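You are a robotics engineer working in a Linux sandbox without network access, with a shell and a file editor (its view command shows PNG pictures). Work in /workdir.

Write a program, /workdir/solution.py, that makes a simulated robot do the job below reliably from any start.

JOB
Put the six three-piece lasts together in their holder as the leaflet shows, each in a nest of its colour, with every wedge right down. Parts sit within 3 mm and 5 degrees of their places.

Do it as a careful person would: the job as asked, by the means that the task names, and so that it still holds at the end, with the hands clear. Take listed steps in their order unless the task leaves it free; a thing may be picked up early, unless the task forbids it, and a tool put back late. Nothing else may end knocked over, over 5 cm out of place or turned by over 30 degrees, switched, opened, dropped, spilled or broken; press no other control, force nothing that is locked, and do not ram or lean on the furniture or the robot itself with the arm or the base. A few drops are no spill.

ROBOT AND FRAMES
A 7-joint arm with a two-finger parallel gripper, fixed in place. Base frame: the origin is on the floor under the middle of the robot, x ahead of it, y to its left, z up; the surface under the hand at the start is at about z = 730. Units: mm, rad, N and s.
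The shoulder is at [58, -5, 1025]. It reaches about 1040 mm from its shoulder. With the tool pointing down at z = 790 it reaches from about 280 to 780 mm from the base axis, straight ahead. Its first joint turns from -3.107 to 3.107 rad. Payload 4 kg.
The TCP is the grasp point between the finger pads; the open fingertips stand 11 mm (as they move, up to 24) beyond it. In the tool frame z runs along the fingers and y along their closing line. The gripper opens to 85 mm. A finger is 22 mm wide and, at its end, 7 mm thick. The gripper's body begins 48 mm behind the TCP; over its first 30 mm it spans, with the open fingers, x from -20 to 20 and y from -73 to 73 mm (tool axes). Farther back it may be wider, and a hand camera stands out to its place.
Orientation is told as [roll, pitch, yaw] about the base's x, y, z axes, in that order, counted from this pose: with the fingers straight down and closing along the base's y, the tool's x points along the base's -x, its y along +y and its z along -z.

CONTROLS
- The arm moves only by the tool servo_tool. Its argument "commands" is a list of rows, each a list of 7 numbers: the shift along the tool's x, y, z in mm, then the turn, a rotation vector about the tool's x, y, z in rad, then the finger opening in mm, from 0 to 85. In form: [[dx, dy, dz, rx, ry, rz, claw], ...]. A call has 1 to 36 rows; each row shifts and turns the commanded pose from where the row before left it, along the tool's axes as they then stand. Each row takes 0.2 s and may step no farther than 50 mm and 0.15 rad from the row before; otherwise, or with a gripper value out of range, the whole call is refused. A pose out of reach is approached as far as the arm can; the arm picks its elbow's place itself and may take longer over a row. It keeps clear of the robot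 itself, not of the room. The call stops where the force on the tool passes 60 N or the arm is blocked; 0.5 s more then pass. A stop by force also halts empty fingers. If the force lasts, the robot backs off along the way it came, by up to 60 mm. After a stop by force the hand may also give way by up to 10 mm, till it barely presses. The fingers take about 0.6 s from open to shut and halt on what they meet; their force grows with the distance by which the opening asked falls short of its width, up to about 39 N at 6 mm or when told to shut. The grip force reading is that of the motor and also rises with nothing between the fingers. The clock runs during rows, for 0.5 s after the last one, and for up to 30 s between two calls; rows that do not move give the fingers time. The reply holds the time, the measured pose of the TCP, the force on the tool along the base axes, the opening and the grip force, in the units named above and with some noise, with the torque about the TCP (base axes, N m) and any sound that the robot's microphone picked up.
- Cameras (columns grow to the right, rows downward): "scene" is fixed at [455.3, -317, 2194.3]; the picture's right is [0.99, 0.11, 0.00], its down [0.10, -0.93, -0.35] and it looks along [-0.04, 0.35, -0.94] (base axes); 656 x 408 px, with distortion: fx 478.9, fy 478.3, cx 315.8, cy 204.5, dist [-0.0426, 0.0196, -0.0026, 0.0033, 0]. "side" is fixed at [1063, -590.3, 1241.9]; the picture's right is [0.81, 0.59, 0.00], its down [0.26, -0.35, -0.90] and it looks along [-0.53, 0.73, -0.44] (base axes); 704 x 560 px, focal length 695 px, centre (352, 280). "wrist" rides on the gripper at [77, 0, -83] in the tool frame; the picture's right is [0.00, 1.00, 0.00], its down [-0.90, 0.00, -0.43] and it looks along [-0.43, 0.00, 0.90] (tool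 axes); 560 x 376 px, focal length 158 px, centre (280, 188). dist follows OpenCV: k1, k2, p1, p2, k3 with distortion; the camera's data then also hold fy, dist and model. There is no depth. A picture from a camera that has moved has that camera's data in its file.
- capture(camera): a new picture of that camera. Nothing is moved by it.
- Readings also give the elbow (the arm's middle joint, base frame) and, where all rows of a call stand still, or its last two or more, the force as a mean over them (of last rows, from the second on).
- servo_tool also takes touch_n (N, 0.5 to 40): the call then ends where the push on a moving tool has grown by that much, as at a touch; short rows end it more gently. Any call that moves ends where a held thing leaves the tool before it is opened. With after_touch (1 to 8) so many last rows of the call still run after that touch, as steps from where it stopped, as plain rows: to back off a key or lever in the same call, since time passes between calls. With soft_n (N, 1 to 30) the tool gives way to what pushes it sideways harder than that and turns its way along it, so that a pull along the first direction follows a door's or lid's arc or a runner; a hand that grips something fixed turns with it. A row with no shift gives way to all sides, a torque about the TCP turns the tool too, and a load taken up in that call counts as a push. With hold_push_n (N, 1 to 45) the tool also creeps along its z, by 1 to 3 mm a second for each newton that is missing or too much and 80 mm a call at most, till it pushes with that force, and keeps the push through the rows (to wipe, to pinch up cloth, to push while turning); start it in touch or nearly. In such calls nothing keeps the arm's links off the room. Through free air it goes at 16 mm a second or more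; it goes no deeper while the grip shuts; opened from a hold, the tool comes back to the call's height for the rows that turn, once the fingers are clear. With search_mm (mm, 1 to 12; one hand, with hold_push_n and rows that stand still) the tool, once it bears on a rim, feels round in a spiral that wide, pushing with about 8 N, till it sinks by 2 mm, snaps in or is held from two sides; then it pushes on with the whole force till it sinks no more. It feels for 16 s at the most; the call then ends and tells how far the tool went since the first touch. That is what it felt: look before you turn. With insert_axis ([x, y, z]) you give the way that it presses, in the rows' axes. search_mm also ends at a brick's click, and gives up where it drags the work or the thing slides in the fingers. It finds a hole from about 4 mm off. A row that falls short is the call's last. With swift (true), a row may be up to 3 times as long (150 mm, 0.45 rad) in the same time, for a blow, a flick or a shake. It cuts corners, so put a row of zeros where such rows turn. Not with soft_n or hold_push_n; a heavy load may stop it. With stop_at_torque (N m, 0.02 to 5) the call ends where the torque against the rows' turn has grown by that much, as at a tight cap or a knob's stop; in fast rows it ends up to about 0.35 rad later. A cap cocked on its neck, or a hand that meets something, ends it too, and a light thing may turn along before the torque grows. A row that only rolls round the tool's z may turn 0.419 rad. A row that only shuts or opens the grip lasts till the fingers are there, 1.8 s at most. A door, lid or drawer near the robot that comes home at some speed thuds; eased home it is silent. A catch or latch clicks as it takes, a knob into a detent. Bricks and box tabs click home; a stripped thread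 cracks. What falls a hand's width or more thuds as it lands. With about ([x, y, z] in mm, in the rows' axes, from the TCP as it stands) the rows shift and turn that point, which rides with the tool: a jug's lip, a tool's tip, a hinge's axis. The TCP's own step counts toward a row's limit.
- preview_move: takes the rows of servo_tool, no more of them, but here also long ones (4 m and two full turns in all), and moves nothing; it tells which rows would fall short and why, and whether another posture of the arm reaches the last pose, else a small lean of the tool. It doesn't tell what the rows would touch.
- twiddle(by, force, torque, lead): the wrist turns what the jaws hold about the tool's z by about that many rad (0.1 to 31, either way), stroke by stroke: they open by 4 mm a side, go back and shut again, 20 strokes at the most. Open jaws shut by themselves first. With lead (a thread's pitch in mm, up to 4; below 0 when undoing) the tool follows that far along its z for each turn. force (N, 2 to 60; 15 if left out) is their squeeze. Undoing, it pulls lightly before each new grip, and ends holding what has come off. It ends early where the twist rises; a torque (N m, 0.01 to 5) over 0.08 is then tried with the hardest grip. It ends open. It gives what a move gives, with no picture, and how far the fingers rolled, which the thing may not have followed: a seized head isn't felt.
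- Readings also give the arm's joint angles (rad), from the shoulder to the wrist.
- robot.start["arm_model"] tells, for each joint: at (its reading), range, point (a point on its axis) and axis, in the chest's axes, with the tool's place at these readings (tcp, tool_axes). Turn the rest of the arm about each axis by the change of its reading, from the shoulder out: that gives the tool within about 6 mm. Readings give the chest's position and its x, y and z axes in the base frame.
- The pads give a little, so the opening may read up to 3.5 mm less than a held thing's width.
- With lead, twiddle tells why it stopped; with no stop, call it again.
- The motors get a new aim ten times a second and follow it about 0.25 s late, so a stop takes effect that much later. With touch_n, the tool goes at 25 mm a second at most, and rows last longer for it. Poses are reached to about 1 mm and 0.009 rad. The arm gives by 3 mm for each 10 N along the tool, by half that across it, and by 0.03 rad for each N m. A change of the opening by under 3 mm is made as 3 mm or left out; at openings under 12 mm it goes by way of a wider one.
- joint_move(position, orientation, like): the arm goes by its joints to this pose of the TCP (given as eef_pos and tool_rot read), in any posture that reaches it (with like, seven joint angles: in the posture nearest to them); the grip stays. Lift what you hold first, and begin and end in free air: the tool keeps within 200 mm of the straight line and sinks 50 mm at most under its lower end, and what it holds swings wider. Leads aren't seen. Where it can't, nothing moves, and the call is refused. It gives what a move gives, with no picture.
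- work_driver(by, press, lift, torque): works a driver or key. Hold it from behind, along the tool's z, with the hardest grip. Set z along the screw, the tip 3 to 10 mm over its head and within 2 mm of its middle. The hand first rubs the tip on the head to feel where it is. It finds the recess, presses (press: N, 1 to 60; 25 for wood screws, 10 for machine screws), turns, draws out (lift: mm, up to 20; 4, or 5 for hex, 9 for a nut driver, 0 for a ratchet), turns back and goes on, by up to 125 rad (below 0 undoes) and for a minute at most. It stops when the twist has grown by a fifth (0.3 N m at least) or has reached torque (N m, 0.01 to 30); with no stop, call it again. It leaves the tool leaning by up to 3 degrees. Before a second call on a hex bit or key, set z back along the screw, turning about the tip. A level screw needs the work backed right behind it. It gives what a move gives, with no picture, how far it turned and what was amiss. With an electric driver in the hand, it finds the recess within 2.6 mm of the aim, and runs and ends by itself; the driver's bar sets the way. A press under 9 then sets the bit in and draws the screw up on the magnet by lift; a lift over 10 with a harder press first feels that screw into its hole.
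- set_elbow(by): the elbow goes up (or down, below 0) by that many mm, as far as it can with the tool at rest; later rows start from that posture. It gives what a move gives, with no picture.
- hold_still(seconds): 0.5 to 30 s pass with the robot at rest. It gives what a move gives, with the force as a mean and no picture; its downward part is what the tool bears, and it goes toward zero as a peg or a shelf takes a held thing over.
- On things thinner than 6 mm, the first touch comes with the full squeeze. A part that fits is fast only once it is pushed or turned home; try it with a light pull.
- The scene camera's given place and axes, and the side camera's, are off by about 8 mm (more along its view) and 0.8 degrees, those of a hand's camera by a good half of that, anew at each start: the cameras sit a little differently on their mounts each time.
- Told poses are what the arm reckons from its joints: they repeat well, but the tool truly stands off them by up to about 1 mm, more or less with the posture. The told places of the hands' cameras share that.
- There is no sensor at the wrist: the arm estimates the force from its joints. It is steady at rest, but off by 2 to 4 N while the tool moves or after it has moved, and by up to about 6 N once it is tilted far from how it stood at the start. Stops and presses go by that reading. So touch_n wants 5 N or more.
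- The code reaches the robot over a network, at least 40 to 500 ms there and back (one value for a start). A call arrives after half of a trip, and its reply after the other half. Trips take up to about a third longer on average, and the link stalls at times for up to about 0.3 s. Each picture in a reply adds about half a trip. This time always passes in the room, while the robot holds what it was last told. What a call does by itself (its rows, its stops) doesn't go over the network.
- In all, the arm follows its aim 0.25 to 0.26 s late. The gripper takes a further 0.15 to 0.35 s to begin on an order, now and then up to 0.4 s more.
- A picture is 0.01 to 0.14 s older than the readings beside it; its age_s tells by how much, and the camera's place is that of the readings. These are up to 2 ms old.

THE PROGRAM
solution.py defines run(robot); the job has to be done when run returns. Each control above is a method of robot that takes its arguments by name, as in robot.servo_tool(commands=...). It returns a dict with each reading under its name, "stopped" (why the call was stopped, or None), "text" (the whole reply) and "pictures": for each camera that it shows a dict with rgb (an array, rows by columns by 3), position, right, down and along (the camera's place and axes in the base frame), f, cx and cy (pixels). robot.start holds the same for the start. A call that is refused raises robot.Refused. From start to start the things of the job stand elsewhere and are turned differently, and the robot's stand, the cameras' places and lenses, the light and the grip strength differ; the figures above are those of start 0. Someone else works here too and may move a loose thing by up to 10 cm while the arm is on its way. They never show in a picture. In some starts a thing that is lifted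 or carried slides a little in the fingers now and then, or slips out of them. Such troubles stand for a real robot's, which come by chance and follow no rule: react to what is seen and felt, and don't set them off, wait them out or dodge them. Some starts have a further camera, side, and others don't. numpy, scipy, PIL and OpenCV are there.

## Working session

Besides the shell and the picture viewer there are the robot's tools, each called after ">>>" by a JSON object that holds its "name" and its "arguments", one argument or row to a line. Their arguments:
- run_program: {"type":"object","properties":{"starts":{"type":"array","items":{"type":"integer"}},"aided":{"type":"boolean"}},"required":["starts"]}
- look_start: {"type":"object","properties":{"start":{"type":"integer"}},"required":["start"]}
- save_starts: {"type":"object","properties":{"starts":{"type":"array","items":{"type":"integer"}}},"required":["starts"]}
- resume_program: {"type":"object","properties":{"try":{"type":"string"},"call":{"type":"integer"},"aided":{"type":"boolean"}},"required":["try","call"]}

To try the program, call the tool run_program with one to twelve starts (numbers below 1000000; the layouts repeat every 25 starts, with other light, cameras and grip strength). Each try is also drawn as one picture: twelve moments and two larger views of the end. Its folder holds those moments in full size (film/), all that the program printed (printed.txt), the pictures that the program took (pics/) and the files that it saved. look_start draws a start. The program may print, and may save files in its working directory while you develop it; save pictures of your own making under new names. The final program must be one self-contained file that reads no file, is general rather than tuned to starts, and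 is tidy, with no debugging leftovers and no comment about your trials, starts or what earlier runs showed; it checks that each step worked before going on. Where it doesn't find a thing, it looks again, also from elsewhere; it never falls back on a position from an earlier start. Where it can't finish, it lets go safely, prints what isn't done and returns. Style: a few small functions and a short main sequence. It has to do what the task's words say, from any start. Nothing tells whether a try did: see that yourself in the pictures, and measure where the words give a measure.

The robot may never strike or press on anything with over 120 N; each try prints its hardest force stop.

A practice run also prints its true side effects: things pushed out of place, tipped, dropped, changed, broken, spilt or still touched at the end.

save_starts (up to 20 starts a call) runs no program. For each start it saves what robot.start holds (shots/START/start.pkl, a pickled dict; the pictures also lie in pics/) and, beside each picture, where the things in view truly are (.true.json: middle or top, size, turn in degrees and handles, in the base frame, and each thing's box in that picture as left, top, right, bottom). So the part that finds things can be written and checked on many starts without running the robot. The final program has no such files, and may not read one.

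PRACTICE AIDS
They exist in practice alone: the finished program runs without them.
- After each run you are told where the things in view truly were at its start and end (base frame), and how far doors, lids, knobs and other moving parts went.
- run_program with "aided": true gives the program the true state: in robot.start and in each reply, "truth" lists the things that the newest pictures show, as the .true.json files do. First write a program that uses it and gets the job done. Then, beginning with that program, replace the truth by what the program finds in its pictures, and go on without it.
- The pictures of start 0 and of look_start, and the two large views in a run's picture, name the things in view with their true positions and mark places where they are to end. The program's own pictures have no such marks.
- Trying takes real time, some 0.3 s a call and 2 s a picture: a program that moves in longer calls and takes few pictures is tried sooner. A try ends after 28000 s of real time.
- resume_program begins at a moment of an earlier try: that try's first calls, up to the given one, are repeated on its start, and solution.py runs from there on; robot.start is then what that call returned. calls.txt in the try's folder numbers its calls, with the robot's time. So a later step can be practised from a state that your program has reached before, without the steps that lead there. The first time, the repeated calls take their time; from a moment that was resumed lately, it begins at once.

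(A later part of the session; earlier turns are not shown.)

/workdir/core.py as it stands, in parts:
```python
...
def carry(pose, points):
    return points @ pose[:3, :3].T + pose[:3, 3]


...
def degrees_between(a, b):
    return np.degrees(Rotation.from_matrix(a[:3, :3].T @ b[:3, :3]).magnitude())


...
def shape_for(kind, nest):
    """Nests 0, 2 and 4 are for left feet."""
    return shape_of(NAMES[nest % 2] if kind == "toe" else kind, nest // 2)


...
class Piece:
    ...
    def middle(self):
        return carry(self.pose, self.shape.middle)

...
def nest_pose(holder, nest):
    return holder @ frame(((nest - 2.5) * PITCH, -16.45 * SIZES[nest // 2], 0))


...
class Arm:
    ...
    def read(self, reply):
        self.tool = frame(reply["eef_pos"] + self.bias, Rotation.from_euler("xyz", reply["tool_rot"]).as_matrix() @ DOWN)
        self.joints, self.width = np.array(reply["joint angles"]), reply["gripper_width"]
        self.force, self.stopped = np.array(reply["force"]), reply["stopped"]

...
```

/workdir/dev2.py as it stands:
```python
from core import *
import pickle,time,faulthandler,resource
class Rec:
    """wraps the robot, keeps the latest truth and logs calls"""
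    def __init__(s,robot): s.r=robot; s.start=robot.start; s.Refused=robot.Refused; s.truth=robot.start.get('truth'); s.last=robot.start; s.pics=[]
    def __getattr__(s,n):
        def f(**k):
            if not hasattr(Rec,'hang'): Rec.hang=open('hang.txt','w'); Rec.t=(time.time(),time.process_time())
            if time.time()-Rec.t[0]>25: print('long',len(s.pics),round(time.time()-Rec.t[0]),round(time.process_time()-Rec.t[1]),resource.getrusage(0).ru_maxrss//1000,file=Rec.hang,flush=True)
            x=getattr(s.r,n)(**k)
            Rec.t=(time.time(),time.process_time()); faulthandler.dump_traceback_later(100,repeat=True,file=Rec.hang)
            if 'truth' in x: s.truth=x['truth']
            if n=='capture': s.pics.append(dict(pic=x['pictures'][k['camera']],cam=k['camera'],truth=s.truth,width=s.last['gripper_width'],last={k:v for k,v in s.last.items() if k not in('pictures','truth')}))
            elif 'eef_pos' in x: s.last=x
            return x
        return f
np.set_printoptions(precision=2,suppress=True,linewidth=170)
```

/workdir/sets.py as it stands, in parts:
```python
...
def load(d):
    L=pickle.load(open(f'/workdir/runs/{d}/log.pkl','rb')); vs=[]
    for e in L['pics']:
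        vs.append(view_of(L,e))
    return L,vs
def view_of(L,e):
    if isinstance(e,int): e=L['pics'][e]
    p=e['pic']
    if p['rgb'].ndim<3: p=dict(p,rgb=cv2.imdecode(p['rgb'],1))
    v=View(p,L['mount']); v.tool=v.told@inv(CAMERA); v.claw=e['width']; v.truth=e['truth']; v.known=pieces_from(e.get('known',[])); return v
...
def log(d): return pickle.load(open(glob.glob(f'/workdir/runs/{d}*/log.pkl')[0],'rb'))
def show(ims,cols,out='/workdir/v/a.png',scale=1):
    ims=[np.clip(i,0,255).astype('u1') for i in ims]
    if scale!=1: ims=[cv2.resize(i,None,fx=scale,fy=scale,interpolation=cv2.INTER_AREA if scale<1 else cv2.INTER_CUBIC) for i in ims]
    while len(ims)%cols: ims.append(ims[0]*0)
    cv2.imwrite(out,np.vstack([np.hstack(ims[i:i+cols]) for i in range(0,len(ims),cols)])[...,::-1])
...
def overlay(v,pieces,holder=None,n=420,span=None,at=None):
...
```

```bash
cd /workdir; cat src/60_bench.py src/70_hands.py src/80_main.py
```

```text
# ---------------------------------------------------------------- keeping track of the bench

def trust(mm, degrees):
    """Weights for a pose that is known to within so much, along and about all axes or each one."""
    return np.diag(np.r_[np.ones(3) / mm, np.full(3, 57.3) / degrees])


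class Bench:
    """What is known of the holder and the pieces, and the looks that keep it up to date."""

    def __init__(self, arm):
        self.arm, self.holder, self.pieces = arm, None, []
        self.fillings = Counter()  # how often a piece of each kind was set into each nest
        self.failures = Counter()  # how often a move with a piece of each shape went wrong

    def look_at(self, spots, distance=190, roll=0, side=0):
        views = []
        for tool in (viewpoint(spot, distance, roll, side) for spot in spots):
            if tool is not None:
                self.arm.travel(tool)
                views.append(self.arm.look())
        return views

    def calibrate(self, views, holder, reaches):
        """Learns from the rims where the holder stands and how the hand camera truly sits. Gives the match."""
        weights = np.diag([0, 0, 8, 4e3, 4e3, 0, 1, 1, 0.6, 400, 400, 400])
        self.holder, change, match = fit_holder(views, holder, [], reaches, weights)
        self.arm.mount = self.arm.mount @ change
        return match

    def find_holder(self):
        """Finds the holder, and gives the pictures taken of it."""
        for azimuth in (None, 0, 45, -45):
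            self.arm.mount = np.eye(4)
            views = [self.arm.look()] if azimuth is None else self.look_at([turn("z", azimuth) @ [600, 0, HOLDER_Z]], 400)
            score, holder = spot_holder(views[0])
            if score < 0.04:
                continue
            views = self.look_at([holder[:3, 3]], 280)
            holder = spot_holder(views[0])[1]
            for along, roll, side in ((-120, 90, 0), (-120, 0, 30), (0, 0, 30), (0, 0, -30), (120, 0, -30), (120, -90, 0)):
                views += self.look_at([carry(holder, np.array([along, -10.0, 0]))], 190, roll, side)
            if self.calibrate(views, holder, (18, 18, 14, 14, 10, 10, 7, 7, 5, 3, 2, 1.5, 1.5)) > 0.55:
                return views
        raise Trouble("the holder was not found")

    def others(self, piece):
        return [other for other in self.pieces if other is not piece]

    def sight(self, piece, views, reach, weights, pose=None):
        """The piece as the pictures show it, looked for within a reach (mm) of its pose or another."""
        guess = piece if pose is None else Piece(piece.shape, pose)
        return refine(guess, views, self.holder, self.others(piece), np.r_[np.geomspace(reach, 1.5, reach + 1), 1.5], weights)

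    def anchor(self, view):
        """Moves a view's camera and tool to where the rims show them to be."""
        seen = fit_holder([view], self.holder, self.pieces, (3, 2, 1.5, 1.5), trust(0.7, 0.2))[0]
        view.camera, view.tool = (self.holder @ inv(seen) @ pose for pose in (view.camera, view.tool))
        return view

    def take_stock(self, views):
        """Follows the known pieces in fresh pictures, drops those that are gone, and adds new ones."""
        views, wedges = [self.anchor(view) for view in views], [self.wedge_in(nest) for nest in range(6)]
        fast = [self.occupant(kind, nest) for kind in KINDS[:2] for nest in range(6) if self.wedged(nest)]
        for piece in list(self.pieces):
            showing = good_views(views, piece.middle)
            if len(showing) >= 3 and piece not in wedges:
                seen = self.sight(piece, showing, 4, trust(3, 3))
                NOTE("lost", piece.shape.name, seen.match, piece.middle) if seen.match < 0.43 else 0
                piece.pose, piece.match = seen.pose, seen.match
                if seen.match < (0.3 if piece in fast else 0.43):
                    self.pieces.remove(piece)
        fresh = find_pieces(views, self.holder, self.pieces)
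        NOTE("new", len(self.pieces), [(p.shape.name, p.match, p.middle, p.pose[2, 2]) for p in fresh]) if self.pieces and fresh else 0
        self.pieces += fresh
        for nest in range(6):
            self.seek_wedge(views, nest)

    def seek_wedge(self, views, nest):
        """Looks afresh for a wedge between a toe and a heel, where only its height is open."""
        shape, place, known = shape_for("wedge", nest), nest_pose(self.holder, nest), self.wedge_in(nest)
        missing = shape in FULL_SET - self.counts() and self.occupant("heel", nest) and not self.blockers("wedge", nest)
        showing = good_views(views, carry(place, UP * 50))
        if len(showing) >= 3 and (known or missing):
            self.pieces = self.others(known)
            guesses = (Piece(shape, raised(place, height)) for height in range(0, 50, 6))
            best = max((self.sight(guess, showing, 4, trust((1, 1, 5), 1)) for guess in guesses), key=lambda piece: piece.match)
            NOTE("seek", nest, best.match, best.pose[2, 3] - place[2, 3])
            if best.match > (0.3 if self.fillings["wedge", nest] else 0.42):
                self.pieces.append(best)

    def inspect(self, spot):
        """Takes stock of what stands round a spot."""
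        axes = turn("z", bearing(spot) + 25 * (self.failures.total() % 3 - 1))
        offsets = np.array([(60, 80, 0), (-30, 90, 0), (-30, -90, 0), (60, -80, 0)])
        self.take_stock(self.look_at(np.r_[spot[:2], HOLDER_Z] + offsets @ axes.T))

    def survey(self, shift=0, of_holder=None):
        """Takes stock of the whole bench, with a closer look at whatever is in doubt.
        Together with pictures of the empty holder, the new ones make the calibration finer."""
        along = np.linspace(540, -540, 9) + shift
        spots = [(u, v, 0) for k, v in enumerate((50, -90, -230)) for u in along[::(-1) ** k]]
        views = self.look_at(carry(self.holder, np.array(spots)))
        if of_holder:
            self.calibrate(of_holder + views, self.holder, (4, 3, 3, 2, 2, 1.5, 1.5))
        self.take_stock(views)
        surplus = self.counts() - FULL_SET
        for piece in [piece for piece in self.loose() if piece.match < 0.55 or piece.shape in surplus]:
            if piece in self.pieces:
                self.pieces.remove(piece)
                self.inspect(piece.middle)

    def review(self):
        """Takes stock of the holder."""
        spots = [(u, v, 0) for k, v in enumerate((70, -50)) for u in np.linspace(-260, 260, 5)[::(-1) ** k]]
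        self.take_stock(self.look_at(carry(self.holder, np.array(spots))))

    def counts(self):
        return Counter(piece.shape for piece in self.pieces)

    def stranger(self, view, spot):
        """Whether the picture shows paint near a spot that no known piece or rim accounts for."""
        known = view.hand | view.cover([piece.outer for piece in self.pieces], 5)
        near = view.cover([np.r_[spot[:2], HOLDER_Z] + turn("z", np.arange(0, 360, 30)[:, None])[:, :, 0] * 100])
        on_bench = view.cover([carry(self.holder, corners((-570, -280, -24), (570, 130, -24)))])
        paint = (view.paint.max(2) > 0.6) & near & on_bench & ~known
        size = int(12 * view.f / (view.camera[2, 3] - HOLDER_Z))
        return cv2.erode(paint.astype("u1"), np.ones((size, size), "u1"), borderValue=0).sum() > 20

    def misfit(self, piece, nest):
        """How far a piece is from its place in a nest, as a share of the 3 mm and 5 degrees allowed."""
        place = nest_pose(self.holder, nest)
        if piece is self.wedge_in(nest):
            return (piece.pose - place)[2, 3] / 3
        return max(norm(piece.middle - carry(place, piece.shape.middle)) / 3, degrees_between(piece.pose, place) / 5)

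    def wedge_in(self, nest):
        """The wedge that stands in a nest, right down or not."""
        place = nest_pose(self.holder, nest)
        return next((piece for piece in self.pieces if piece.shape is shape_for("wedge", nest) and piece.pose[2, 2] > 0.99
                     and norm((piece.pose - place)[:2, 3]) < 5 and piece.pose[2, 3] < place[2, 3] + 48), None)

    def wedged(self, nest):
        return self.wedge_in(nest) is not None or self.fillings["wedge", nest] > 0

    def occupant(self, kind, nest, slack=None):
        """The piece that sits in a place. One that was set in repeatedly may use up more of what is
        allowed, and one that a wedge holds fast goes where the wedge goes."""
        slack = slack or (3 if kind != "wedge" and self.wedged(nest) else min(0.55 + 0.15 * self.fillings[kind, nest], 0.95))
        fitting = (piece for piece in self.pieces if piece.shape is shape_for(kind, nest))
        return next((piece for piece in fitting if self.misfit(piece, nest) < slack), None)

    def vacancies(self, kinds):
        return [place for place in product(kinds, range(6)) if self.occupant(*place) is None]

    def loose(self):
        seated = [self.occupant(*place) for place in product(KINDS, range(6))]
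        return [piece for piece in self.pieces if piece not in seated]

    def blockers(self, kind, nest):
        """The pieces on a nest, but for its own toe and heel where they are not what is to be set in."""
        mates = [self.occupant(mate, nest, 3) for mate in KINDS[:2] if mate != kind]
        local = inv(self.holder @ frame(((nest - 2.5) * PITCH, 0, 0)))
        return [piece for piece in self.pieces if piece not in mates
                and (np.abs(carry(local, piece.outer)[:, :2]) < (45, 75)).all(1).any()]


# ---------------------------------------------------------------- moving a piece

class Move:
    """Takes one piece by a grasp and sets it down at a target, checking each step."""

    def __init__(self, bench, piece, grasp, target, nest=None):
        self.bench, self.arm, self.piece, self.grasp = bench, bench.arm, piece, grasp
        self.origin, self.target, self.nest = piece.pose, target, nest
        self.held = None  # the piece's pose in the tool's frame

    def run(self):
        NOTE(">>", self.piece.shape.name, "nest", self.nest, self.piece.middle, "lean", lean_of(self.origin @ self.grasp.tool), lean_of(self.target @ self.grasp.tool), self.target[:2, 3], "up", self.origin[2, 2], self.target[2, 2], "c", self.grasp.cost)
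        try:
            self.take()
            if self.nest is None or self.piece.shape.kind != "wedge":
                self.set_down()
                self.let_go()
                self.confirm()
            else:
                self.push_home(self.target if self.piece is self.bench.wedge_in(self.nest) else self.let_in())
                self.let_go()
            self.bench.fillings[self.piece.shape.kind, self.nest] += 1
        except (Trouble, self.arm.robot.Refused) as trouble:
            print(f"The {self.piece.shape.name} was not moved as planned: {trouble}.")
            NOTE("!!", str(trouble))
            self.bench.failures[self.piece.shape] += 1
            self.recover()

    def obstructed(self, view, spot):
        """Whether something unknown lies near a spot. If looking has not cleared that up, the hand feels its way."""
        return self.bench.failures[self.piece.shape] < 3 and self.bench.stranger(view, spot)

    def take(self):
        arm, piece, grasp = self.arm, self.piece, self.grasp
        tool, arm.claw = piece.pose @ grasp.tool, grasp.opening
        rise = piece.outer[:, 2].max() + 22 - lowest(tool, grasp.opening)
        if not arm.travel(backed_off(tool, rise)):
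            raise Trouble("the way to it was blocked")
        view = arm.look()
        seen = self.bench.sight(piece, [view], 4, trust(0.8, 0.5))
        NOTE("pre", seen.match, seen.middle - piece.middle, degrees_between(seen.pose, piece.pose), self.bench.stranger(view, piece.middle))
        if seen.match < 0.4 or norm(seen.middle - piece.middle) > 4 or self.obstructed(view, piece.middle):
            raise Trouble("things are not where they were")
        self.origin, tool = seen.pose, seen.pose @ grasp.tool
        arm.move(backed_off(tool, rise - 8))
        if not arm.move(tool, 10, touch_n=12):
            raise Trouble("the fingers met something")
        arm.grip(0)
        self.held = inv(arm.tool) @ seen.pose
        self.held[1, 3] = inv(grasp.tool)[1, 3]
        NOTE("grip", arm.width, grasp.width, arm.force)
        if not -8 < arm.width - grasp.width < 4:
            self.let_go()
            raise Trouble("the grip missed")

    def check_grip(self):
        if self.arm.width < 0.6 * self.grasp.width:
            raise Trouble("it slipped")

    def check_hold(self, view):
        """Finds how the piece now sits in the fingers."""
        self.check_grip()
        guess = Piece(self.piece.shape, view.tool @ self.held)
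        seen = self.bench.sight(self.piece, [view], 6, trust(1.5, 2), guess.pose)
        NOTE("hold", seen.match, (seen.middle - guess.middle) @ view.tool[:3, :3], Rotation.from_matrix(inv(view.tool)[:3, :3] @ seen.pose[:3, :3] @ self.held[:3, :3].T).as_rotvec(degrees=True), self.arm.width)
        if seen.match < 0.6:
            slides = (frame((x, 0, z), turn("y", angle)) for x, z, angle in product((-7, 0, 7), (0, 7, 14), (-24, -12, 0, 12, 24)))
            slid = max((self.bench.sight(self.piece, [view], 6, trust(3, 4), view.tool @ slide @ self.held) for slide in slides),
                       key=lambda piece: piece.match)
            NOTE("slid", slid.match, (slid.middle - guess.middle) @ view.tool[:3, :3], degrees_between(slid.pose, guess.pose))
            seen = slid if slid.match > seen.match + 0.07 else seen
        if seen.match < 0.45:
            raise Trouble("it sits askew in the fingers")
        self.held, self.piece.pose = inv(view.tool) @ seen.pose, seen.pose

    def tool_for(self, pose, height=0):
        return raised(pose, height) @ inv(self.held)

    def carry_to(self, pose, height):
        """Carries the piece to a height over a pose, and takes a look there."""
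        arrived = self.arm.travel(self.tool_for(pose, height), carry(self.held, self.piece.shape.outer))
        self.piece.pose = self.arm.tool @ self.held
        self.check_grip()
        if not arrived:
            raise Trouble("the way was blocked")
        return self.arm.look()

    def bring(self, height):
        """Brings the piece over its target. Gives the motion from what the rims show to what the arm reckons."""
        self.arm.move(raised(self.arm.aim, 35), 12)
        self.check_hold(self.arm.look())
        view = self.carry_to(self.target, CLEAR_Z - self.target[2, 3])
        self.check_hold(view)
        if self.obstructed(view, self.target[:3, 3]):
            raise Trouble("something is in its way")
        view = self.carry_to(self.target, height) if self.target[2, 3] + height < CLEAR_Z else view
        told = view.tool
        self.check_hold(self.bench.anchor(view))
        NOTE("anchor", (told @ inv(view.tool) @ self.target)[:3, 3] - self.target[:3, 3], degrees_between(told, view.tool))
        return told @ inv(view.tool)

    def lower(self, pose, height, step, **options):
        """Lowers the piece toward a height over a pose. Gives the height that it has reached."""
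        self.arm.move(self.tool_for(pose, height), step, **options)
        self.piece.pose = self.arm.tool @ self.held
        NOTE("low", height, (inv(pose) @ self.piece.pose)[:3, 3], (inv(self.target) @ self.piece.pose)[:2, 3], degrees_between(pose, self.piece.pose), bool(self.arm.stopped), self.arm.force)
        self.check_grip()
        return self.piece.pose[2, 3] - pose[2, 3]

    def set_down(self):
        target = self.bring(22) @ self.target
        self.arm.move(self.tool_for(target, 7), 8)
        self.lower(target, -3, 1.2, touch_n=6)
        self.piece.pose = self.target

    def let_in(self):
        """Lets the wedge's tongues into the grooves of the toe and the heel. Gives the pose at which it is home."""
        top = HEIGHT * SIZES[self.piece.shape.colour]
        toe, heel = (self.bench.occupant(kind, self.nest) for kind in KINDS[:2])
        home = glide(toe.pose, heel.pose, 2)[0]
        home = self.bring(top + 14) @ frame((*home[:2, 3], self.target[2, 3]), turn("z", bearing(home[:, 0])))
        self.arm.move(self.tool_for(home, top + 4), 6)
        if self.lower(home, top - 16, 1.5, touch_n=10) > top - 6:
            self.arm.move(self.tool_for(home, top + 14), 4)
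            raise Trouble("it missed the grooves")
        return home

    def push_home(self, home):
        """Pushes the wedge, which fits snugly, harder and harder till it is down and sinks no more.
        What the arm gives way sideways is made up for."""
        aim, height = home, (self.arm.tool @ self.held - home)[2, 3]
        for goal in np.r_[np.arange(height - 10, -3, -10), np.arange(-7, -50, -7)]:
            before, height = height, self.lower(aim, goal, 4)
            aim = frame((self.tool_for(home) - self.arm.tool)[:3, 3] * [0.7, 0.7, 0]) @ aim
            if (goal < -10 and height < 2 and before - height < 0.7) or self.arm.force[2] > 42:
                break
        self.arm.move(self.tool_for(home, height - 1), 8)
        self.piece.pose = raised(self.target, height * (height > 1))

    def let_go(self):
        self.held, opening = None, max(self.grasp.opening, self.arm.width + 8)
        self.arm.grip(min(self.arm.width + 14, opening) if standing(self.origin) else opening)
        self.arm.move(backed_off(self.arm.aim, 55), 15)

    def confirm(self):
        """Checks that the piece stands where it was set down. One that was turned over is looked for afresh."""
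        if not standing(self.origin):
            self.bench.pieces.remove(self.piece)
            self.bench.inspect(self.piece.middle)
            return
        view = self.bench.anchor(self.arm.look())
        seen = self.bench.sight(self.piece, [view], 3, trust((2, 2, 0.3), (0.5, 0.5, 3)))
        NOTE("conf", seen.match, (seen.middle - self.piece.middle) @ self.target[:3, :3], degrees_between(seen.pose, self.piece.pose))
        if seen.match < 0.4:
            raise Trouble("it is not seen where it was set down")
        self.piece.pose = seen.pose

    def recover(self):
        """Puts back what is still held, which may now hang lower, and takes stock wherever the piece may be."""
        spots = [self.piece.middle]
        if self.held is not None and self.arm.width > 5:
            back, load = self.tool_for(self.origin, -5), carry(self.held, self.piece.shape.outer)
            if norm((back - self.arm.aim)[:2, 3]) > 5:
                self.arm.travel(raised(back, 60), np.r_[load, load + [0, 0, 45]])
            self.arm.move(back, 2, touch_n=6)
            self.piece.pose = self.arm.tool @ self.held
            spots.insert(0, self.piece.middle)
            self.let_go()
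        elif self.held is not None or self.bench.failures[self.piece.shape] % 2 == 0:
            self.bench.pieces.remove(self.piece)
        for spot in spots:
            self.bench.inspect(spot)


# ---------------------------------------------------------------- the job

def next_move(bench, kinds):
    """The best move toward filling the next places: straight in, by way of a free spot, or making room."""
    def planner(piece):
        return Planner(bench.holder, piece, bench.others(piece), bench.failures[piece.shape])

    vacancies, loose = bench.vacancies(kinds), bench.loose()
    blockers = {nest: bench.blockers(kind, nest) for kind, nest in vacancies if kind == vacancies[0][0]}
    wanted = [(piece, nest) for nest, piece in product(blockers, loose) if piece.shape is shape_for(vacancies[0][0], nest)]
    ready = [(piece, nest) for piece, nest in wanted if set(blockers[nest]) <= {piece}]
    ways = [(*way, piece, nest) for piece, nest in ready if (way := planner(piece).into_nest(piece.pose, nest))]
    if ways:
        _, grasp, piece, nest = min(ways, key=lambda way: way[0])
        return Move(bench, piece, grasp, nest_pose(bench.holder, nest), nest)
    neighbours = sorted(((norm(other.middle - piece.middle), other) for piece, _ in ready for other in loose
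                         if other is not piece), key=lambda pair: pair[0])
    in_the_way = sorted(sum(blockers.values(), []), key=lambda piece: -piece.outer[:, 2].max())
    in_the_way += [other for distance, other in neighbours if distance < 140]
    for piece, nest in ready + [(piece, None) for piece in dict.fromkeys(in_the_way)]:
        way = planner(piece).via_free_spot(nest)
        if way:
            return Move(bench, piece, *way)
    return None


def fill(bench, kinds):
    """Moves pieces till a look over the holder shows all those of some kinds in their places."""
    searches = 0
    for _ in range(45):
        if not bench.vacancies(kinds):
            bench.review()
            NOTE("review", [(p.match, bench.misfit(p, n)) for k, n in product(kinds, range(6)) for p in [bench.occupant(k, n, 5)] if p])
            if not bench.vacancies(kinds):
                return
        move = None if FULL_SET - bench.counts() and searches == 0 else next_move(bench, kinds)
        if move:
            move.run()
        elif searches < 4:
            searches += 1
            bench.survey(shift=35 * (-1) ** searches)
        else:
            raise Trouble("a piece cannot be found or taken")
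    raise Trouble("too many moves have failed")


def run(robot):
    bench = Bench(Arm(robot))
    try:
        bench.arm.unwind()
        bench.survey(of_holder=bench.find_holder())
        for count in (1, 2, 3):
            fill(bench, KINDS[:count])
        print("All six lasts are in their nests.")
    except (Trouble, robot.Refused) as trouble:
        undone = [f"{shape_for(*place).name} in nest {place[1] + 1}" for place in bench.vacancies(KINDS)]
        print(f"Stopped, as {trouble}. Not done: {', '.join(undone)}.")
    bench.arm.travel(within_reach(raised(bench.arm.aim, 80)))
```

```bash
cd /workdir; cat sets.py; cat exp.py; ls runs/022_start39 runs/022_start39/pics | head -30
```

```text
from dev2 import *
import glob
def load(d):
    L=pickle.load(open(f'/workdir/runs/{d}/log.pkl','rb')); vs=[]
    for e in L['pics']:
        vs.append(view_of(L,e))
    return L,vs
def view_of(L,e):
    if isinstance(e,int): e=L['pics'][e]
    p=e['pic']
    if p['rgb'].ndim<3: p=dict(p,rgb=cv2.imdecode(p['rgb'],1))
    v=View(p,L['mount']); v.tool=v.told@inv(CAMERA); v.claw=e['width']; v.truth=e['truth']; v.known=pieces_from(e.get('known',[])); return v
def pieces_from(known): return [Piece(shape_of(n.split(' ',1)[1],COLOURS.index(n.split()[0])),T,.8) for n,T in known]
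def log(d): return pickle.load(open(glob.glob(f'/workdir/runs/{d}*/log.pkl')[0],'rb'))
def show(ims,cols,out='/workdir/v/a.png',scale=1):
    ims=[np.clip(i,0,255).astype('u1') for i in ims]
    if scale!=1: ims=[cv2.resize(i,None,fx=scale,fy=scale,interpolation=cv2.INTER_AREA if scale<1 else cv2.INTER_CUBIC) for i in ims]
    while len(ims)%cols: ims.append(ims[0]*0)
    cv2.imwrite(out,np.vstack([np.hstack(ims[i:i+cols]) for i in range(0,len(ims),cols)])[...,::-1])
def truth_parts(truth):
    out=[]
    for t in truth:
        nm=t['name'].replace('last ',''); h=t['size'][2]-(14 if nm=='wedge' else 0); col=0 if h<53.5 else 1 if h<57 else 2
        sh=shape_of(nm,col); c=(sh.points.min(0)+sh.points.max(0))/2; R=turn('z',t['yaw'])
        out.append((sh,frame(np.array(t['centre'])-R@c,R),t))
    return out
def silhouette(v,sh,pose):
    m=np.zeros(v.rgb.shape[:2],'u1'); loc=carry(inv(v.camera)@pose,sh.points)
    if loc[:,2].min()<20: return m
    px=np.round(v.pixels(loc)*16).astype('i4')
    for f in sh.faces[sh.faces.max(1)<sh.painted]: cv2.fillConvexPoly(m,px[f],1,shift=4)
    return m
def overlay(v,pieces,holder=None,n=420,span=None,at=None):
    pts=[]
    for p in pieces:
        l,nr,o,w=p.shape.contour(inv(v.camera)@p.pose,v.f*2); pts+=[(u,(255,0,0) if k else (255,255,0)) for u,k in zip(v.pixels(l),o)]
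    uv=np.array([u for u,c in pts]); c=(uv.min(0)+uv.max(0))/2 if at is None else np.array(at); s=n/(span or np.ptp(uv,axis=0).max()+24)
    if holder is not None:
        for k in range(6): pts+=[(u,(255,0,255)) for u in v.pixels(rim_contour(v,holder,k)[0])]
    im=cv2.warpAffine(255*(v.rgb/255)**.75,np.array([[s,0,n/2-s*c[0]],[0,s,n/2-s*c[1]]]),(n,n),flags=cv2.INTER_CUBIC)
    for u,col in pts: cv2.circle(im,tuple(np.round((u-c)*s+n/2).astype(int).tolist()),1,col,-1)
    return im
import sys; sys.path.insert(0,'/workdir')
from sets import *
import core
def run(robot):
    robot=Rec(robot); B=[]; log=[]
    class Bn(core.Bench):
        def __init__(s,a): super().__init__(a); B.append(s)
    core.Bench=Bn
    look=core.Arm.look
    def lk(s):
        v=look(s); e=robot.pics[-1]; e['known']=[(p.shape.name,p.pose.copy()) for p in B[0].pieces]; e['tag']=sys._getframe(1).f_code.co_name; return v
    core.Arm.look=lk
    core.STAMP=lambda: f"{len(robot.pics)}|{robot.last['time']:.0f}"
    try: core.run(robot)
    finally:
        b=B[0]
        for e in robot.pics: e['pic']=dict(e['pic'],rgb=cv2.imencode('.png',e['pic']['rgb'])[1])
        pickle.dump(dict(pics=robot.pics,holder=b.holder,mount=b.arm.mount,known=[(p.shape.name,p.pose) for p in b.pieces]),open('log.pkl','wb'))
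runs/022_start39:
calls.txt
film
film.png
hang.txt
log.pkl
notes.txt
pics
printed.txt
solution.py

runs/022_start39/pics:
000_scene.json
000_scene.png
000_side.json
000_side.png
000_wrist.json
000_wrist.png
004_wrist.json
004_wrist.png
007_wrist.json
007_wrist.png
010_wrist.json
010_wrist.png
012_wrist.json
012_wrist.png
015_wrist.json
015_wrist.png
018_wrist.json
018_wrist.png
```

```bash
cd /workdir; export OMP_NUM_THREADS=1 OPENBLAS_NUM_THREADS=1; cat > t_a.py <<'E'
from sets import *
L=log('022_start39'); H=L['holder']
print(H, L['mount'])
sh=shape_for('toe',5); print(carry(nest_pose(H,5),sh.middle))
ims=[]
for k in (58,59,60,61,62,63):
    v=view_of(L,k); 
    ps=[p for p in v.known if p.shape is sh]
    print(k,L['pics'][k]['tag'],[ (p.middle.round(1), degrees_between(p.pose,nest_pose(H,5)).round(1)) for p in ps])
    ims.append(overlay(v,ps,H,n=500,span=170))
show(ims,3)
v=view_of(L,63)
for t in v.truth: print(t['name'],t['centre'],t['yaw'])
E
python3 t_a.py
```

```text
[[  0.     1.    -0.   682.21]
 [ -1.     0.     0.   -96.08]
 [  0.     0.     1.   755.97]
 [  0.     0.     0.     1.  ]] [[ 1.   -0.    0.   -4.38]
 [ 0.    1.   -0.   -1.73]
 [-0.    0.    1.   -6.84]
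 [ 0.    0.    0.    1.  ]]
[ 704.37 -303.18  775.35]
58 confirm [(array([ 704.4, -303.2,  775.4]), np.float64(0.0))]
59 look_at [(array([ 704.4, -303.2,  775.4]), np.float64(0.0))]
60 look_at [(array([ 704.4, -303.2,  775.4]), np.float64(0.0))]
61 look_at [(array([ 704.4, -303.2,  775.4]), np.float64(0.0))]
62 look_at [(array([ 704.4, -303.2,  775.4]), np.float64(0.0))]
63 take [(array([ 706.5, -302.7,  775. ]), np.float64(1.1))]
left last toe [706.0, 112.0, 781.0] -90.0
last heel [687.0, -606.0, 756.0] -44.0
last wedge [495.0, -194.0, 772.0] 179.0
right last toe [715.0, -409.0, 765.0] -92.0
last heel [586.0, 326.0, 765.0] -85.0
last wedge [553.0, 72.0, 772.0] -156.0
left last toe [707.0, -55.0, 783.0] -89.0
last heel [423.0, 41.0, 767.0] -124.0
last wedge [465.0, -55.0, 774.0] -95.0
right last toe [708.0, -135.0, 783.0] -90.0
last heel [496.0, -325.0, 767.0] -88.0
last wedge [510.0, -266.0, 774.0] -129.0
left last toe [580.0, -610.0, 760.0] 76.0
last heel [498.0, 320.0, 769.0] -68.0
last wedge [433.0, -164.0, 776.0] 70.0
right last toe [712.0, -302.0, 785.0] -89.0
```

View /workdir/v/a.png

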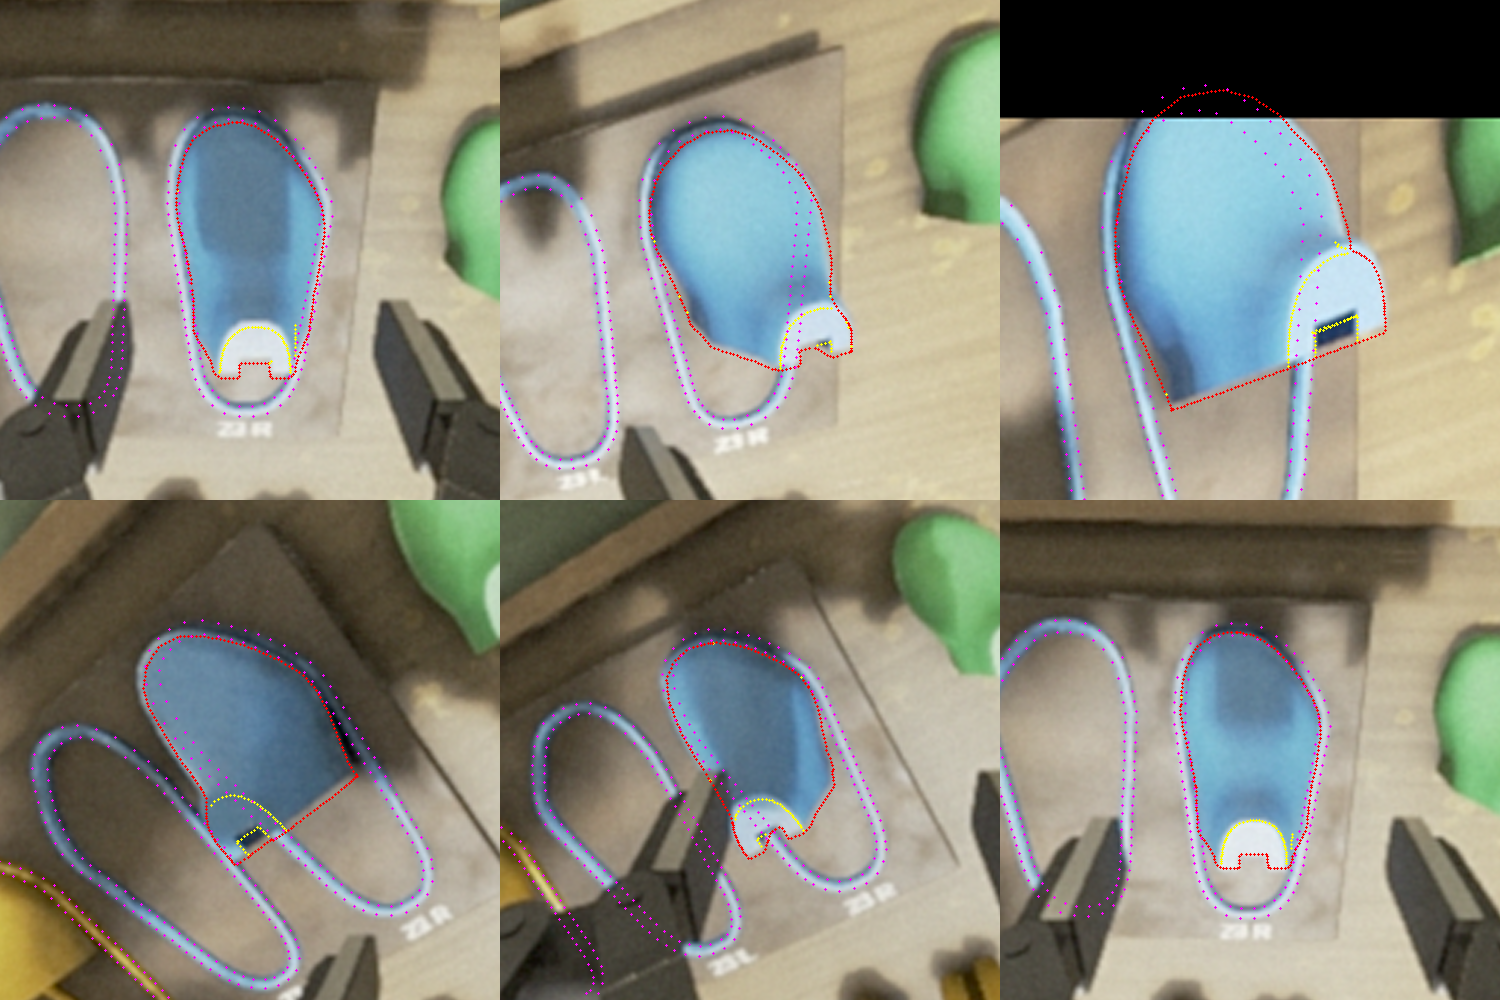

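```bash
cd /workdir; cat t_seat.py; cat t_grips.py; cat dev2.py | head -40; ls runs
```

```text
import sys
from sets import *
L=log(sys.argv[1]); b=Bench(None); b.holder=L['holder']
for k in map(int,sys.argv[2:]):
    b.pieces=pieces_from(L['pics'][k]['known']); print(k)
    for kind in KINDS:
      out=[]
      for n in range(6):
        for p in b.pieces:
            loc=inv(nest_pose(b.holder,n))@p.pose
            if p.shape.kind==kind and norm(loc[:2,3])<15:
                out.append(f"{n}:{(carry(loc,p.shape.middle)-p.shape.middle).round(1)} {min(degrees_between(loc,np.eye(4)),degrees_between(loc,ABOUT_FACE)):.1f}")
      print('  ',kind,*out)
import glob,re,sys,numpy as np
rows=[]
for d in sorted(sum([glob.glob(f'runs/{a}*/notes.txt') for a in sys.argv[1:]],[])):
    cur=None
    for l in open(d):
        w=l.split()
        if w[1]=='>>':
            m=re.search(r'>> (.*) nest (\S+) .* lean (\S+) (\S+) .* up (\S+) (\S+) c (\S+)',l); cur=dict(run=d.split('/')[1],at=w[0],name=m[1],nest=m[2],lean=float(m[3]),up=float(m[5]),c=float(m[7]),holds=[],end='',w=None); rows.append(cur)
        elif cur is None: continue
        elif w[1]=='grip': cur['w']=(float(w[2]),float(w[3]))
        elif w[1]=='hold':
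            v=[float(x) for x in re.findall(r'-?\d+\.\d+',l)]; cur['holds'].append((v[0],np.linalg.norm(v[1:4]),np.linalg.norm(v[4:7]),v[7]))
        elif w[1]=='!!': cur['end']+=' '.join(w[2:])
        elif w[1]=='stop' and 'left the' in l: cur['end']+='[left]'
rows=[r for r in rows if r['w'] and r['run'] not in('019_start34','019_start36')]
print(len(rows))
for r in sorted(rows,key=lambda r:r['c']):
    rot=max([h[2] for h in r['holds']],default=0); dw=r['w'][0]-min([h[3] for h in r['holds']],default=r['w'][0])
    if r['c']>9.5 or 'left' in r['end'] or 'askew' in r['end'] or 'slipped' in r['end'] or dw>1 or r['w'][0]>60: print(f"{r['run']:12s} {r['at']:9s} {r['name']:17s} {r['nest']:4s} up{r['up']:5.2f} lean{r['lean']:3.0f} c{r['c']:5.1f} w{r['w'][0]:5.1f}/{r['w'][1]:5.1f} rot{rot:4.1f} dw{dw:4.1f} n{len(r['holds'])} {r['end']}")
from core import *
import pickle,time,faulthandler,resource
class Rec:
    """wraps the robot, keeps the latest truth and logs calls"""
    def __init__(s,robot): s.r=robot; s.start=robot.start; s.Refused=robot.Refused; s.truth=robot.start.get('truth'); s.last=robot.start; s.pics=[]
    def __getattr__(s,n):
        def f(**k):
            if not hasattr(Rec,'hang'): Rec.hang=open('hang.txt','w'); Rec.t=(time.time(),time.process_time())
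            if time.time()-Rec.t[0]>25: print('long',len(s.pics),round(time.time()-Rec.t[0]),round(time.process_time()-Rec.t[1]),resource.getrusage(0).ru_maxrss//1000,file=Rec.hang,flush=True)
            x=getattr(s.r,n)(**k)
            Rec.t=(time.time(),time.process_time()); faulthandler.dump_traceback_later(100,repeat=True,file=Rec.hang)
            if 'truth' in x: s.truth=x['truth']
            if n=='capture': s.pics.append(dict(pic=x['pictures'][k['camera']],cam=k['camera'],truth=s.truth,width=s.last['gripper_width'],last={k:v for k,v in s.last.items() if k not in('pictures','truth')}))
            elif 'eef_pos' in x: s.last=x
            return x
        return f
np.set_printoptions(precision=2,suppress=True,linewidth=170)
003_start0
004_start0
005_start0
006_start0
007_start0
007_start10
007_start16
007_start18
007_start23
007_start5
008_start10
009_start10
010_start10
011_start10
011_start5
012_start10
012_start5
013_start10
014_start10
014_start5
015_start10
016_start0
016_start10
016_start16
016_start2
016_start5
016_start7
017_start16
018_start0
018_start16
018_start18
018_start2
018_start4
018_start8
019_start18
019_start26
019_start28
019_start31
019_start34
019_start36
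019_start37
019_start4
020_start20
020_start34
020_start36
021_start31
021_start34
021_start36
021_start38
021_start39
021_start40
021_start42
021_start44
022_start39
022_start45
```

```bash
cd /workdir; cat > t_low.py <<'E'
import re,glob,sys,numpy as np
rows=[]
for d in sorted(sum([glob.glob(f'runs/{p}*') for p in sys.argv[1:]],[])):
    cur=None
    try: txt=open(d+'/notes.txt').read().splitlines()
    except: continue
    for l in txt:
        w=l.split()
        if w[1]=='>>': cur=dict(name=l.split('>> ')[1].split(' nest')[0],nest=l.split('nest ')[1].split()[0],d=d)
        elif w[1]=='low' and cur and 'wedge' not in cur['name'] and cur['nest']!='None':
            a=[np.array(x.split(),float) for x in re.findall(r'\[([^\]]*)\]',l)]; cur['low']=a[0]; cur['low2']=a[1]; cur['stop']='True' in l; cur['f']=a[2]
        elif w[1]=='conf' and cur and 'low' in cur:
            cur['conf']=np.array(re.findall(r'\[([^\]]*)\]',l)[0].split(),float); cur['m']=float(w[2]); rows.append(cur)
np.set_printoptions(precision=2,suppress=True)
for kind in ('toe','heel'):
    r=[x for x in rows if kind in x['name']]
    for k in ('low','low2','conf','f'):
        a=np.array([x[k] for x in r]); print(kind,k,len(a),a.mean(0),a.std(0),a.min(0),a.max(0))
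    a=np.array([x['low2'][:2] for x in r]); b=np.array([x['conf'][:2] for x in r]); print('corr',np.corrcoef(a[:,0],b[:,0])[0,1],np.corrcoef(a[:,1],b[:,1])[0,1],'stop',np.mean([x['stop'] for x in r]),'match',np.percentile([x['m'] for x in r],[0,5,25,50]))
for d in sorted({x['d'] for x in rows}):
    a=np.array([x['low'] for x in rows if x['d']==d]); b=np.array([x['conf'] for x in rows if x['d']==d]); print(d,a.mean(0),a.std(0),b.mean(0),b.std(0))
E
python3 t_low.py 019 021 022
```

```text
toe low 93 [0.05 0.59 0.15] [0.38 0.47 0.98] [-0.7 -0.5 -1.9] [1.  1.6 2.1]
toe low2 93 [0.02 0.63] [0.41 0.5 ] [-1.  -0.5] [1.1 1.6]
toe conf 93 [0.03 0.52 0.  ] [0.42 0.73 0.01] [-1.6 -1.  -0.1] [0.8 2.1 0.1]
toe f 93 [-0.69 -0.21  2.54] [1.23 1.09 1.82] [-3.6 -2.9 -1.3] [2.2 3.5 5.9]
corr 0.44122134693335335 0.3135176512703483 stop 0.3870967741935484 match [0.34 0.4  0.46 0.55]
heel low 88 [ 0.08  0.35 -0.08] [0.35 0.45 0.87] [-0.9 -1.  -1.8] [0.8 1.6 2.1]
heel low2 88 [0.06 0.33] [0.44 0.46] [-1. -1.] [1.1 1.7]
heel conf 88 [ 0.1   0.87 -0.02] [0.44 0.79 0.05] [-1.  -0.8 -0.1] [0.9 2.9 0.1]
heel f 88 [-0.74 -0.27  2.73] [1.22 1.58 1.88] [-4.3 -3.5 -1.5] [1.9 5.3 6.9]
corr 0.5498681555957163 0.3917954505518489 stop 0.3522727272727273 match [0.53 0.57 0.63 0.72]
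runs/019_start18 [ 0.07  0.44 -0.63] [0.45 0.39 0.79] [ 0.01  0.89 -0.01] [0.44 0.67 0.03]
runs/019_start26 [ 0.04  0.57 -0.7 ] [0.3  0.39 0.8 ] [-0.02  0.9  -0.01] [0.57 0.92 0.03]
runs/019_start28 [-0.03  0.27 -0.36] [0.37 0.34 0.69] [-0.11  0.86 -0.02] [0.36 0.62 0.04]
runs/019_start31 [0.17 0.41 0.21] [0.5  0.51 0.86] [ 0.12  0.35 -0.01] [0.56 0.77 0.03]
runs/019_start37 [0.25 0.31 0.6 ] [0.33 0.38 0.73] [0.37 0.1  0.  ] [0.34 0.6  0.04]
runs/019_start4 [0.04 0.48 0.93] [0.26 0.44 0.79] [0.11 0.23 0.  ] [0.29 0.64 0.06]
runs/021_start31 [-0.04  0.57  0.17] [0.38 0.56 0.96] [-0.03  0.33 -0.01] [0.5  0.51 0.03]
runs/021_start34 [0.06 0.74 0.5 ] [0.32 0.39 0.85] [-0.03  0.6   0.01] [0.4  0.67 0.03]
runs/021_start36 [-0.12  0.39 -0.04] [0.22 0.55 0.74] [ 0.    0.94 -0.02] [0.39 0.94 0.04]
runs/021_start38 [ 0.08  0.6  -0.21] [0.42 0.38 0.82] [ 0.02  1.04 -0.02] [0.36 0.54 0.04]
runs/021_start40 [ 0.18  0.28 -0.32] [0.42 0.45 0.49] [ 0.12  0.97 -0.02] [0.43 0.87 0.04]
runs/021_start42 [0.14 0.45 0.35] [0.25 0.45 0.72] [ 0.2   0.89 -0.02] [0.32 0.6  0.06]
runs/021_start44 [ 0.09  0.47 -0.13] [0.26 0.46 0.72] [ 0.03  0.9  -0.02] [0.25 0.7  0.04]
runs/022_start39 [-0.14  1.06 -0.78] [0.41 0.34 1.07] [0.   1.08 0.  ] [0.49 0.77 0.  ]
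runs/022_start45 [0.12 0.38 0.77] [0.23 0.53 0.82] [ 0.19  0.32 -0.02] [0.36 0.66 0.04]
```

```bash
cd /workdir; export OMP_NUM_THREADS=1 OPENBLAS_NUM_THREADS=1; cat > t_a.py <<'E'
from sets import *
import json
from collections import Counter
c=Counter()
for f in glob.glob('shots/*/pics/*.true.json')+glob.glob('shots/*/*.true.json'):
    j=json.load(open(f))
    for t in (j if isinstance(j,list) else j.get('things',[])): c[t['name']]+=1
print(c)
L=log('022_start45'); c=Counter(t['name'] for e in L['pics'] for t in e['truth']); print(c)
print(L['pics'][-1]['truth'][0])
print([len(e['truth']) for e in L['pics']])
E
python3 t_a.py; cat runs/022_start45/printed.txt
```

```text
Counter({'last heel': 375, 'last wedge': 375, 'left last toe': 225, 'right last toe': 225})
Counter({'last heel': 970, 'last wedge': 970, 'left last toe': 582, 'right last toe': 582})
{'name': 'left last toe', 'centre': [421.0, 438.0, 781.0], 'size': [49.0, 66.0, 52.0], 'yaw': -47.0, 'tilt': 0, 'foot_top_z': [755.0, 807.0]}
[16, 16, 16, 16, 16, 16, 16, 16, 16, 16, 16, 16, 16, 16, 16, 16, 16, 16, 16, 16, 16, 16, 16, 16, 16, 16, 16, 16, 16, 16, 16, 16, 16, 16, 16, 16, 16, 16, 16, 16, 16, 16, 16, 16, 16, 16, 16, 16, 16, 16, 16, 16, 16, 16, 16, 16, 16, 16, 16, 16, 16, 16, 16, 16, 16, 16, 16, 16, 16, 16, 16, 16, 16, 16, 16, 16, 16, 16, 16, 16, 16, 16, 16, 16, 16, 16, 16, 16, 16, 16, 16, 16, 16, 16, 16, 16, 16, 16, 16, 16, 16, 16, 16, 16, 16, 16, 16, 16, 16, 16, 16, 16, 16, 16, 16, 16, 16, 16, 16, 16, 16, 16, 16, 16, 16, 16, 16, 16, 16, 16, 16, 16, 16, 16, 16, 16, 16, 16, 16, 16, 16, 16, 16, 16, 16, 16, 16, 16, 16, 16, 16, 16, 16, 16, 16, 16, 16, 16, 16, 16, 16, 16, 16, 16, 16, 16, 16, 16, 16, 16, 16, 16, 16, 16, 16, 16, 16, 16, 16, 16, 16, 16, 16, 16, 16, 16, 16, 16, 16, 16, 16, 16, 16, 16]
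The yellow heel was not moved as planned: it slipped.
The green heel was not moved as planned: it slipped.
The green heel was not moved as planned: it slipped.
All six lasts are in their nests.
```

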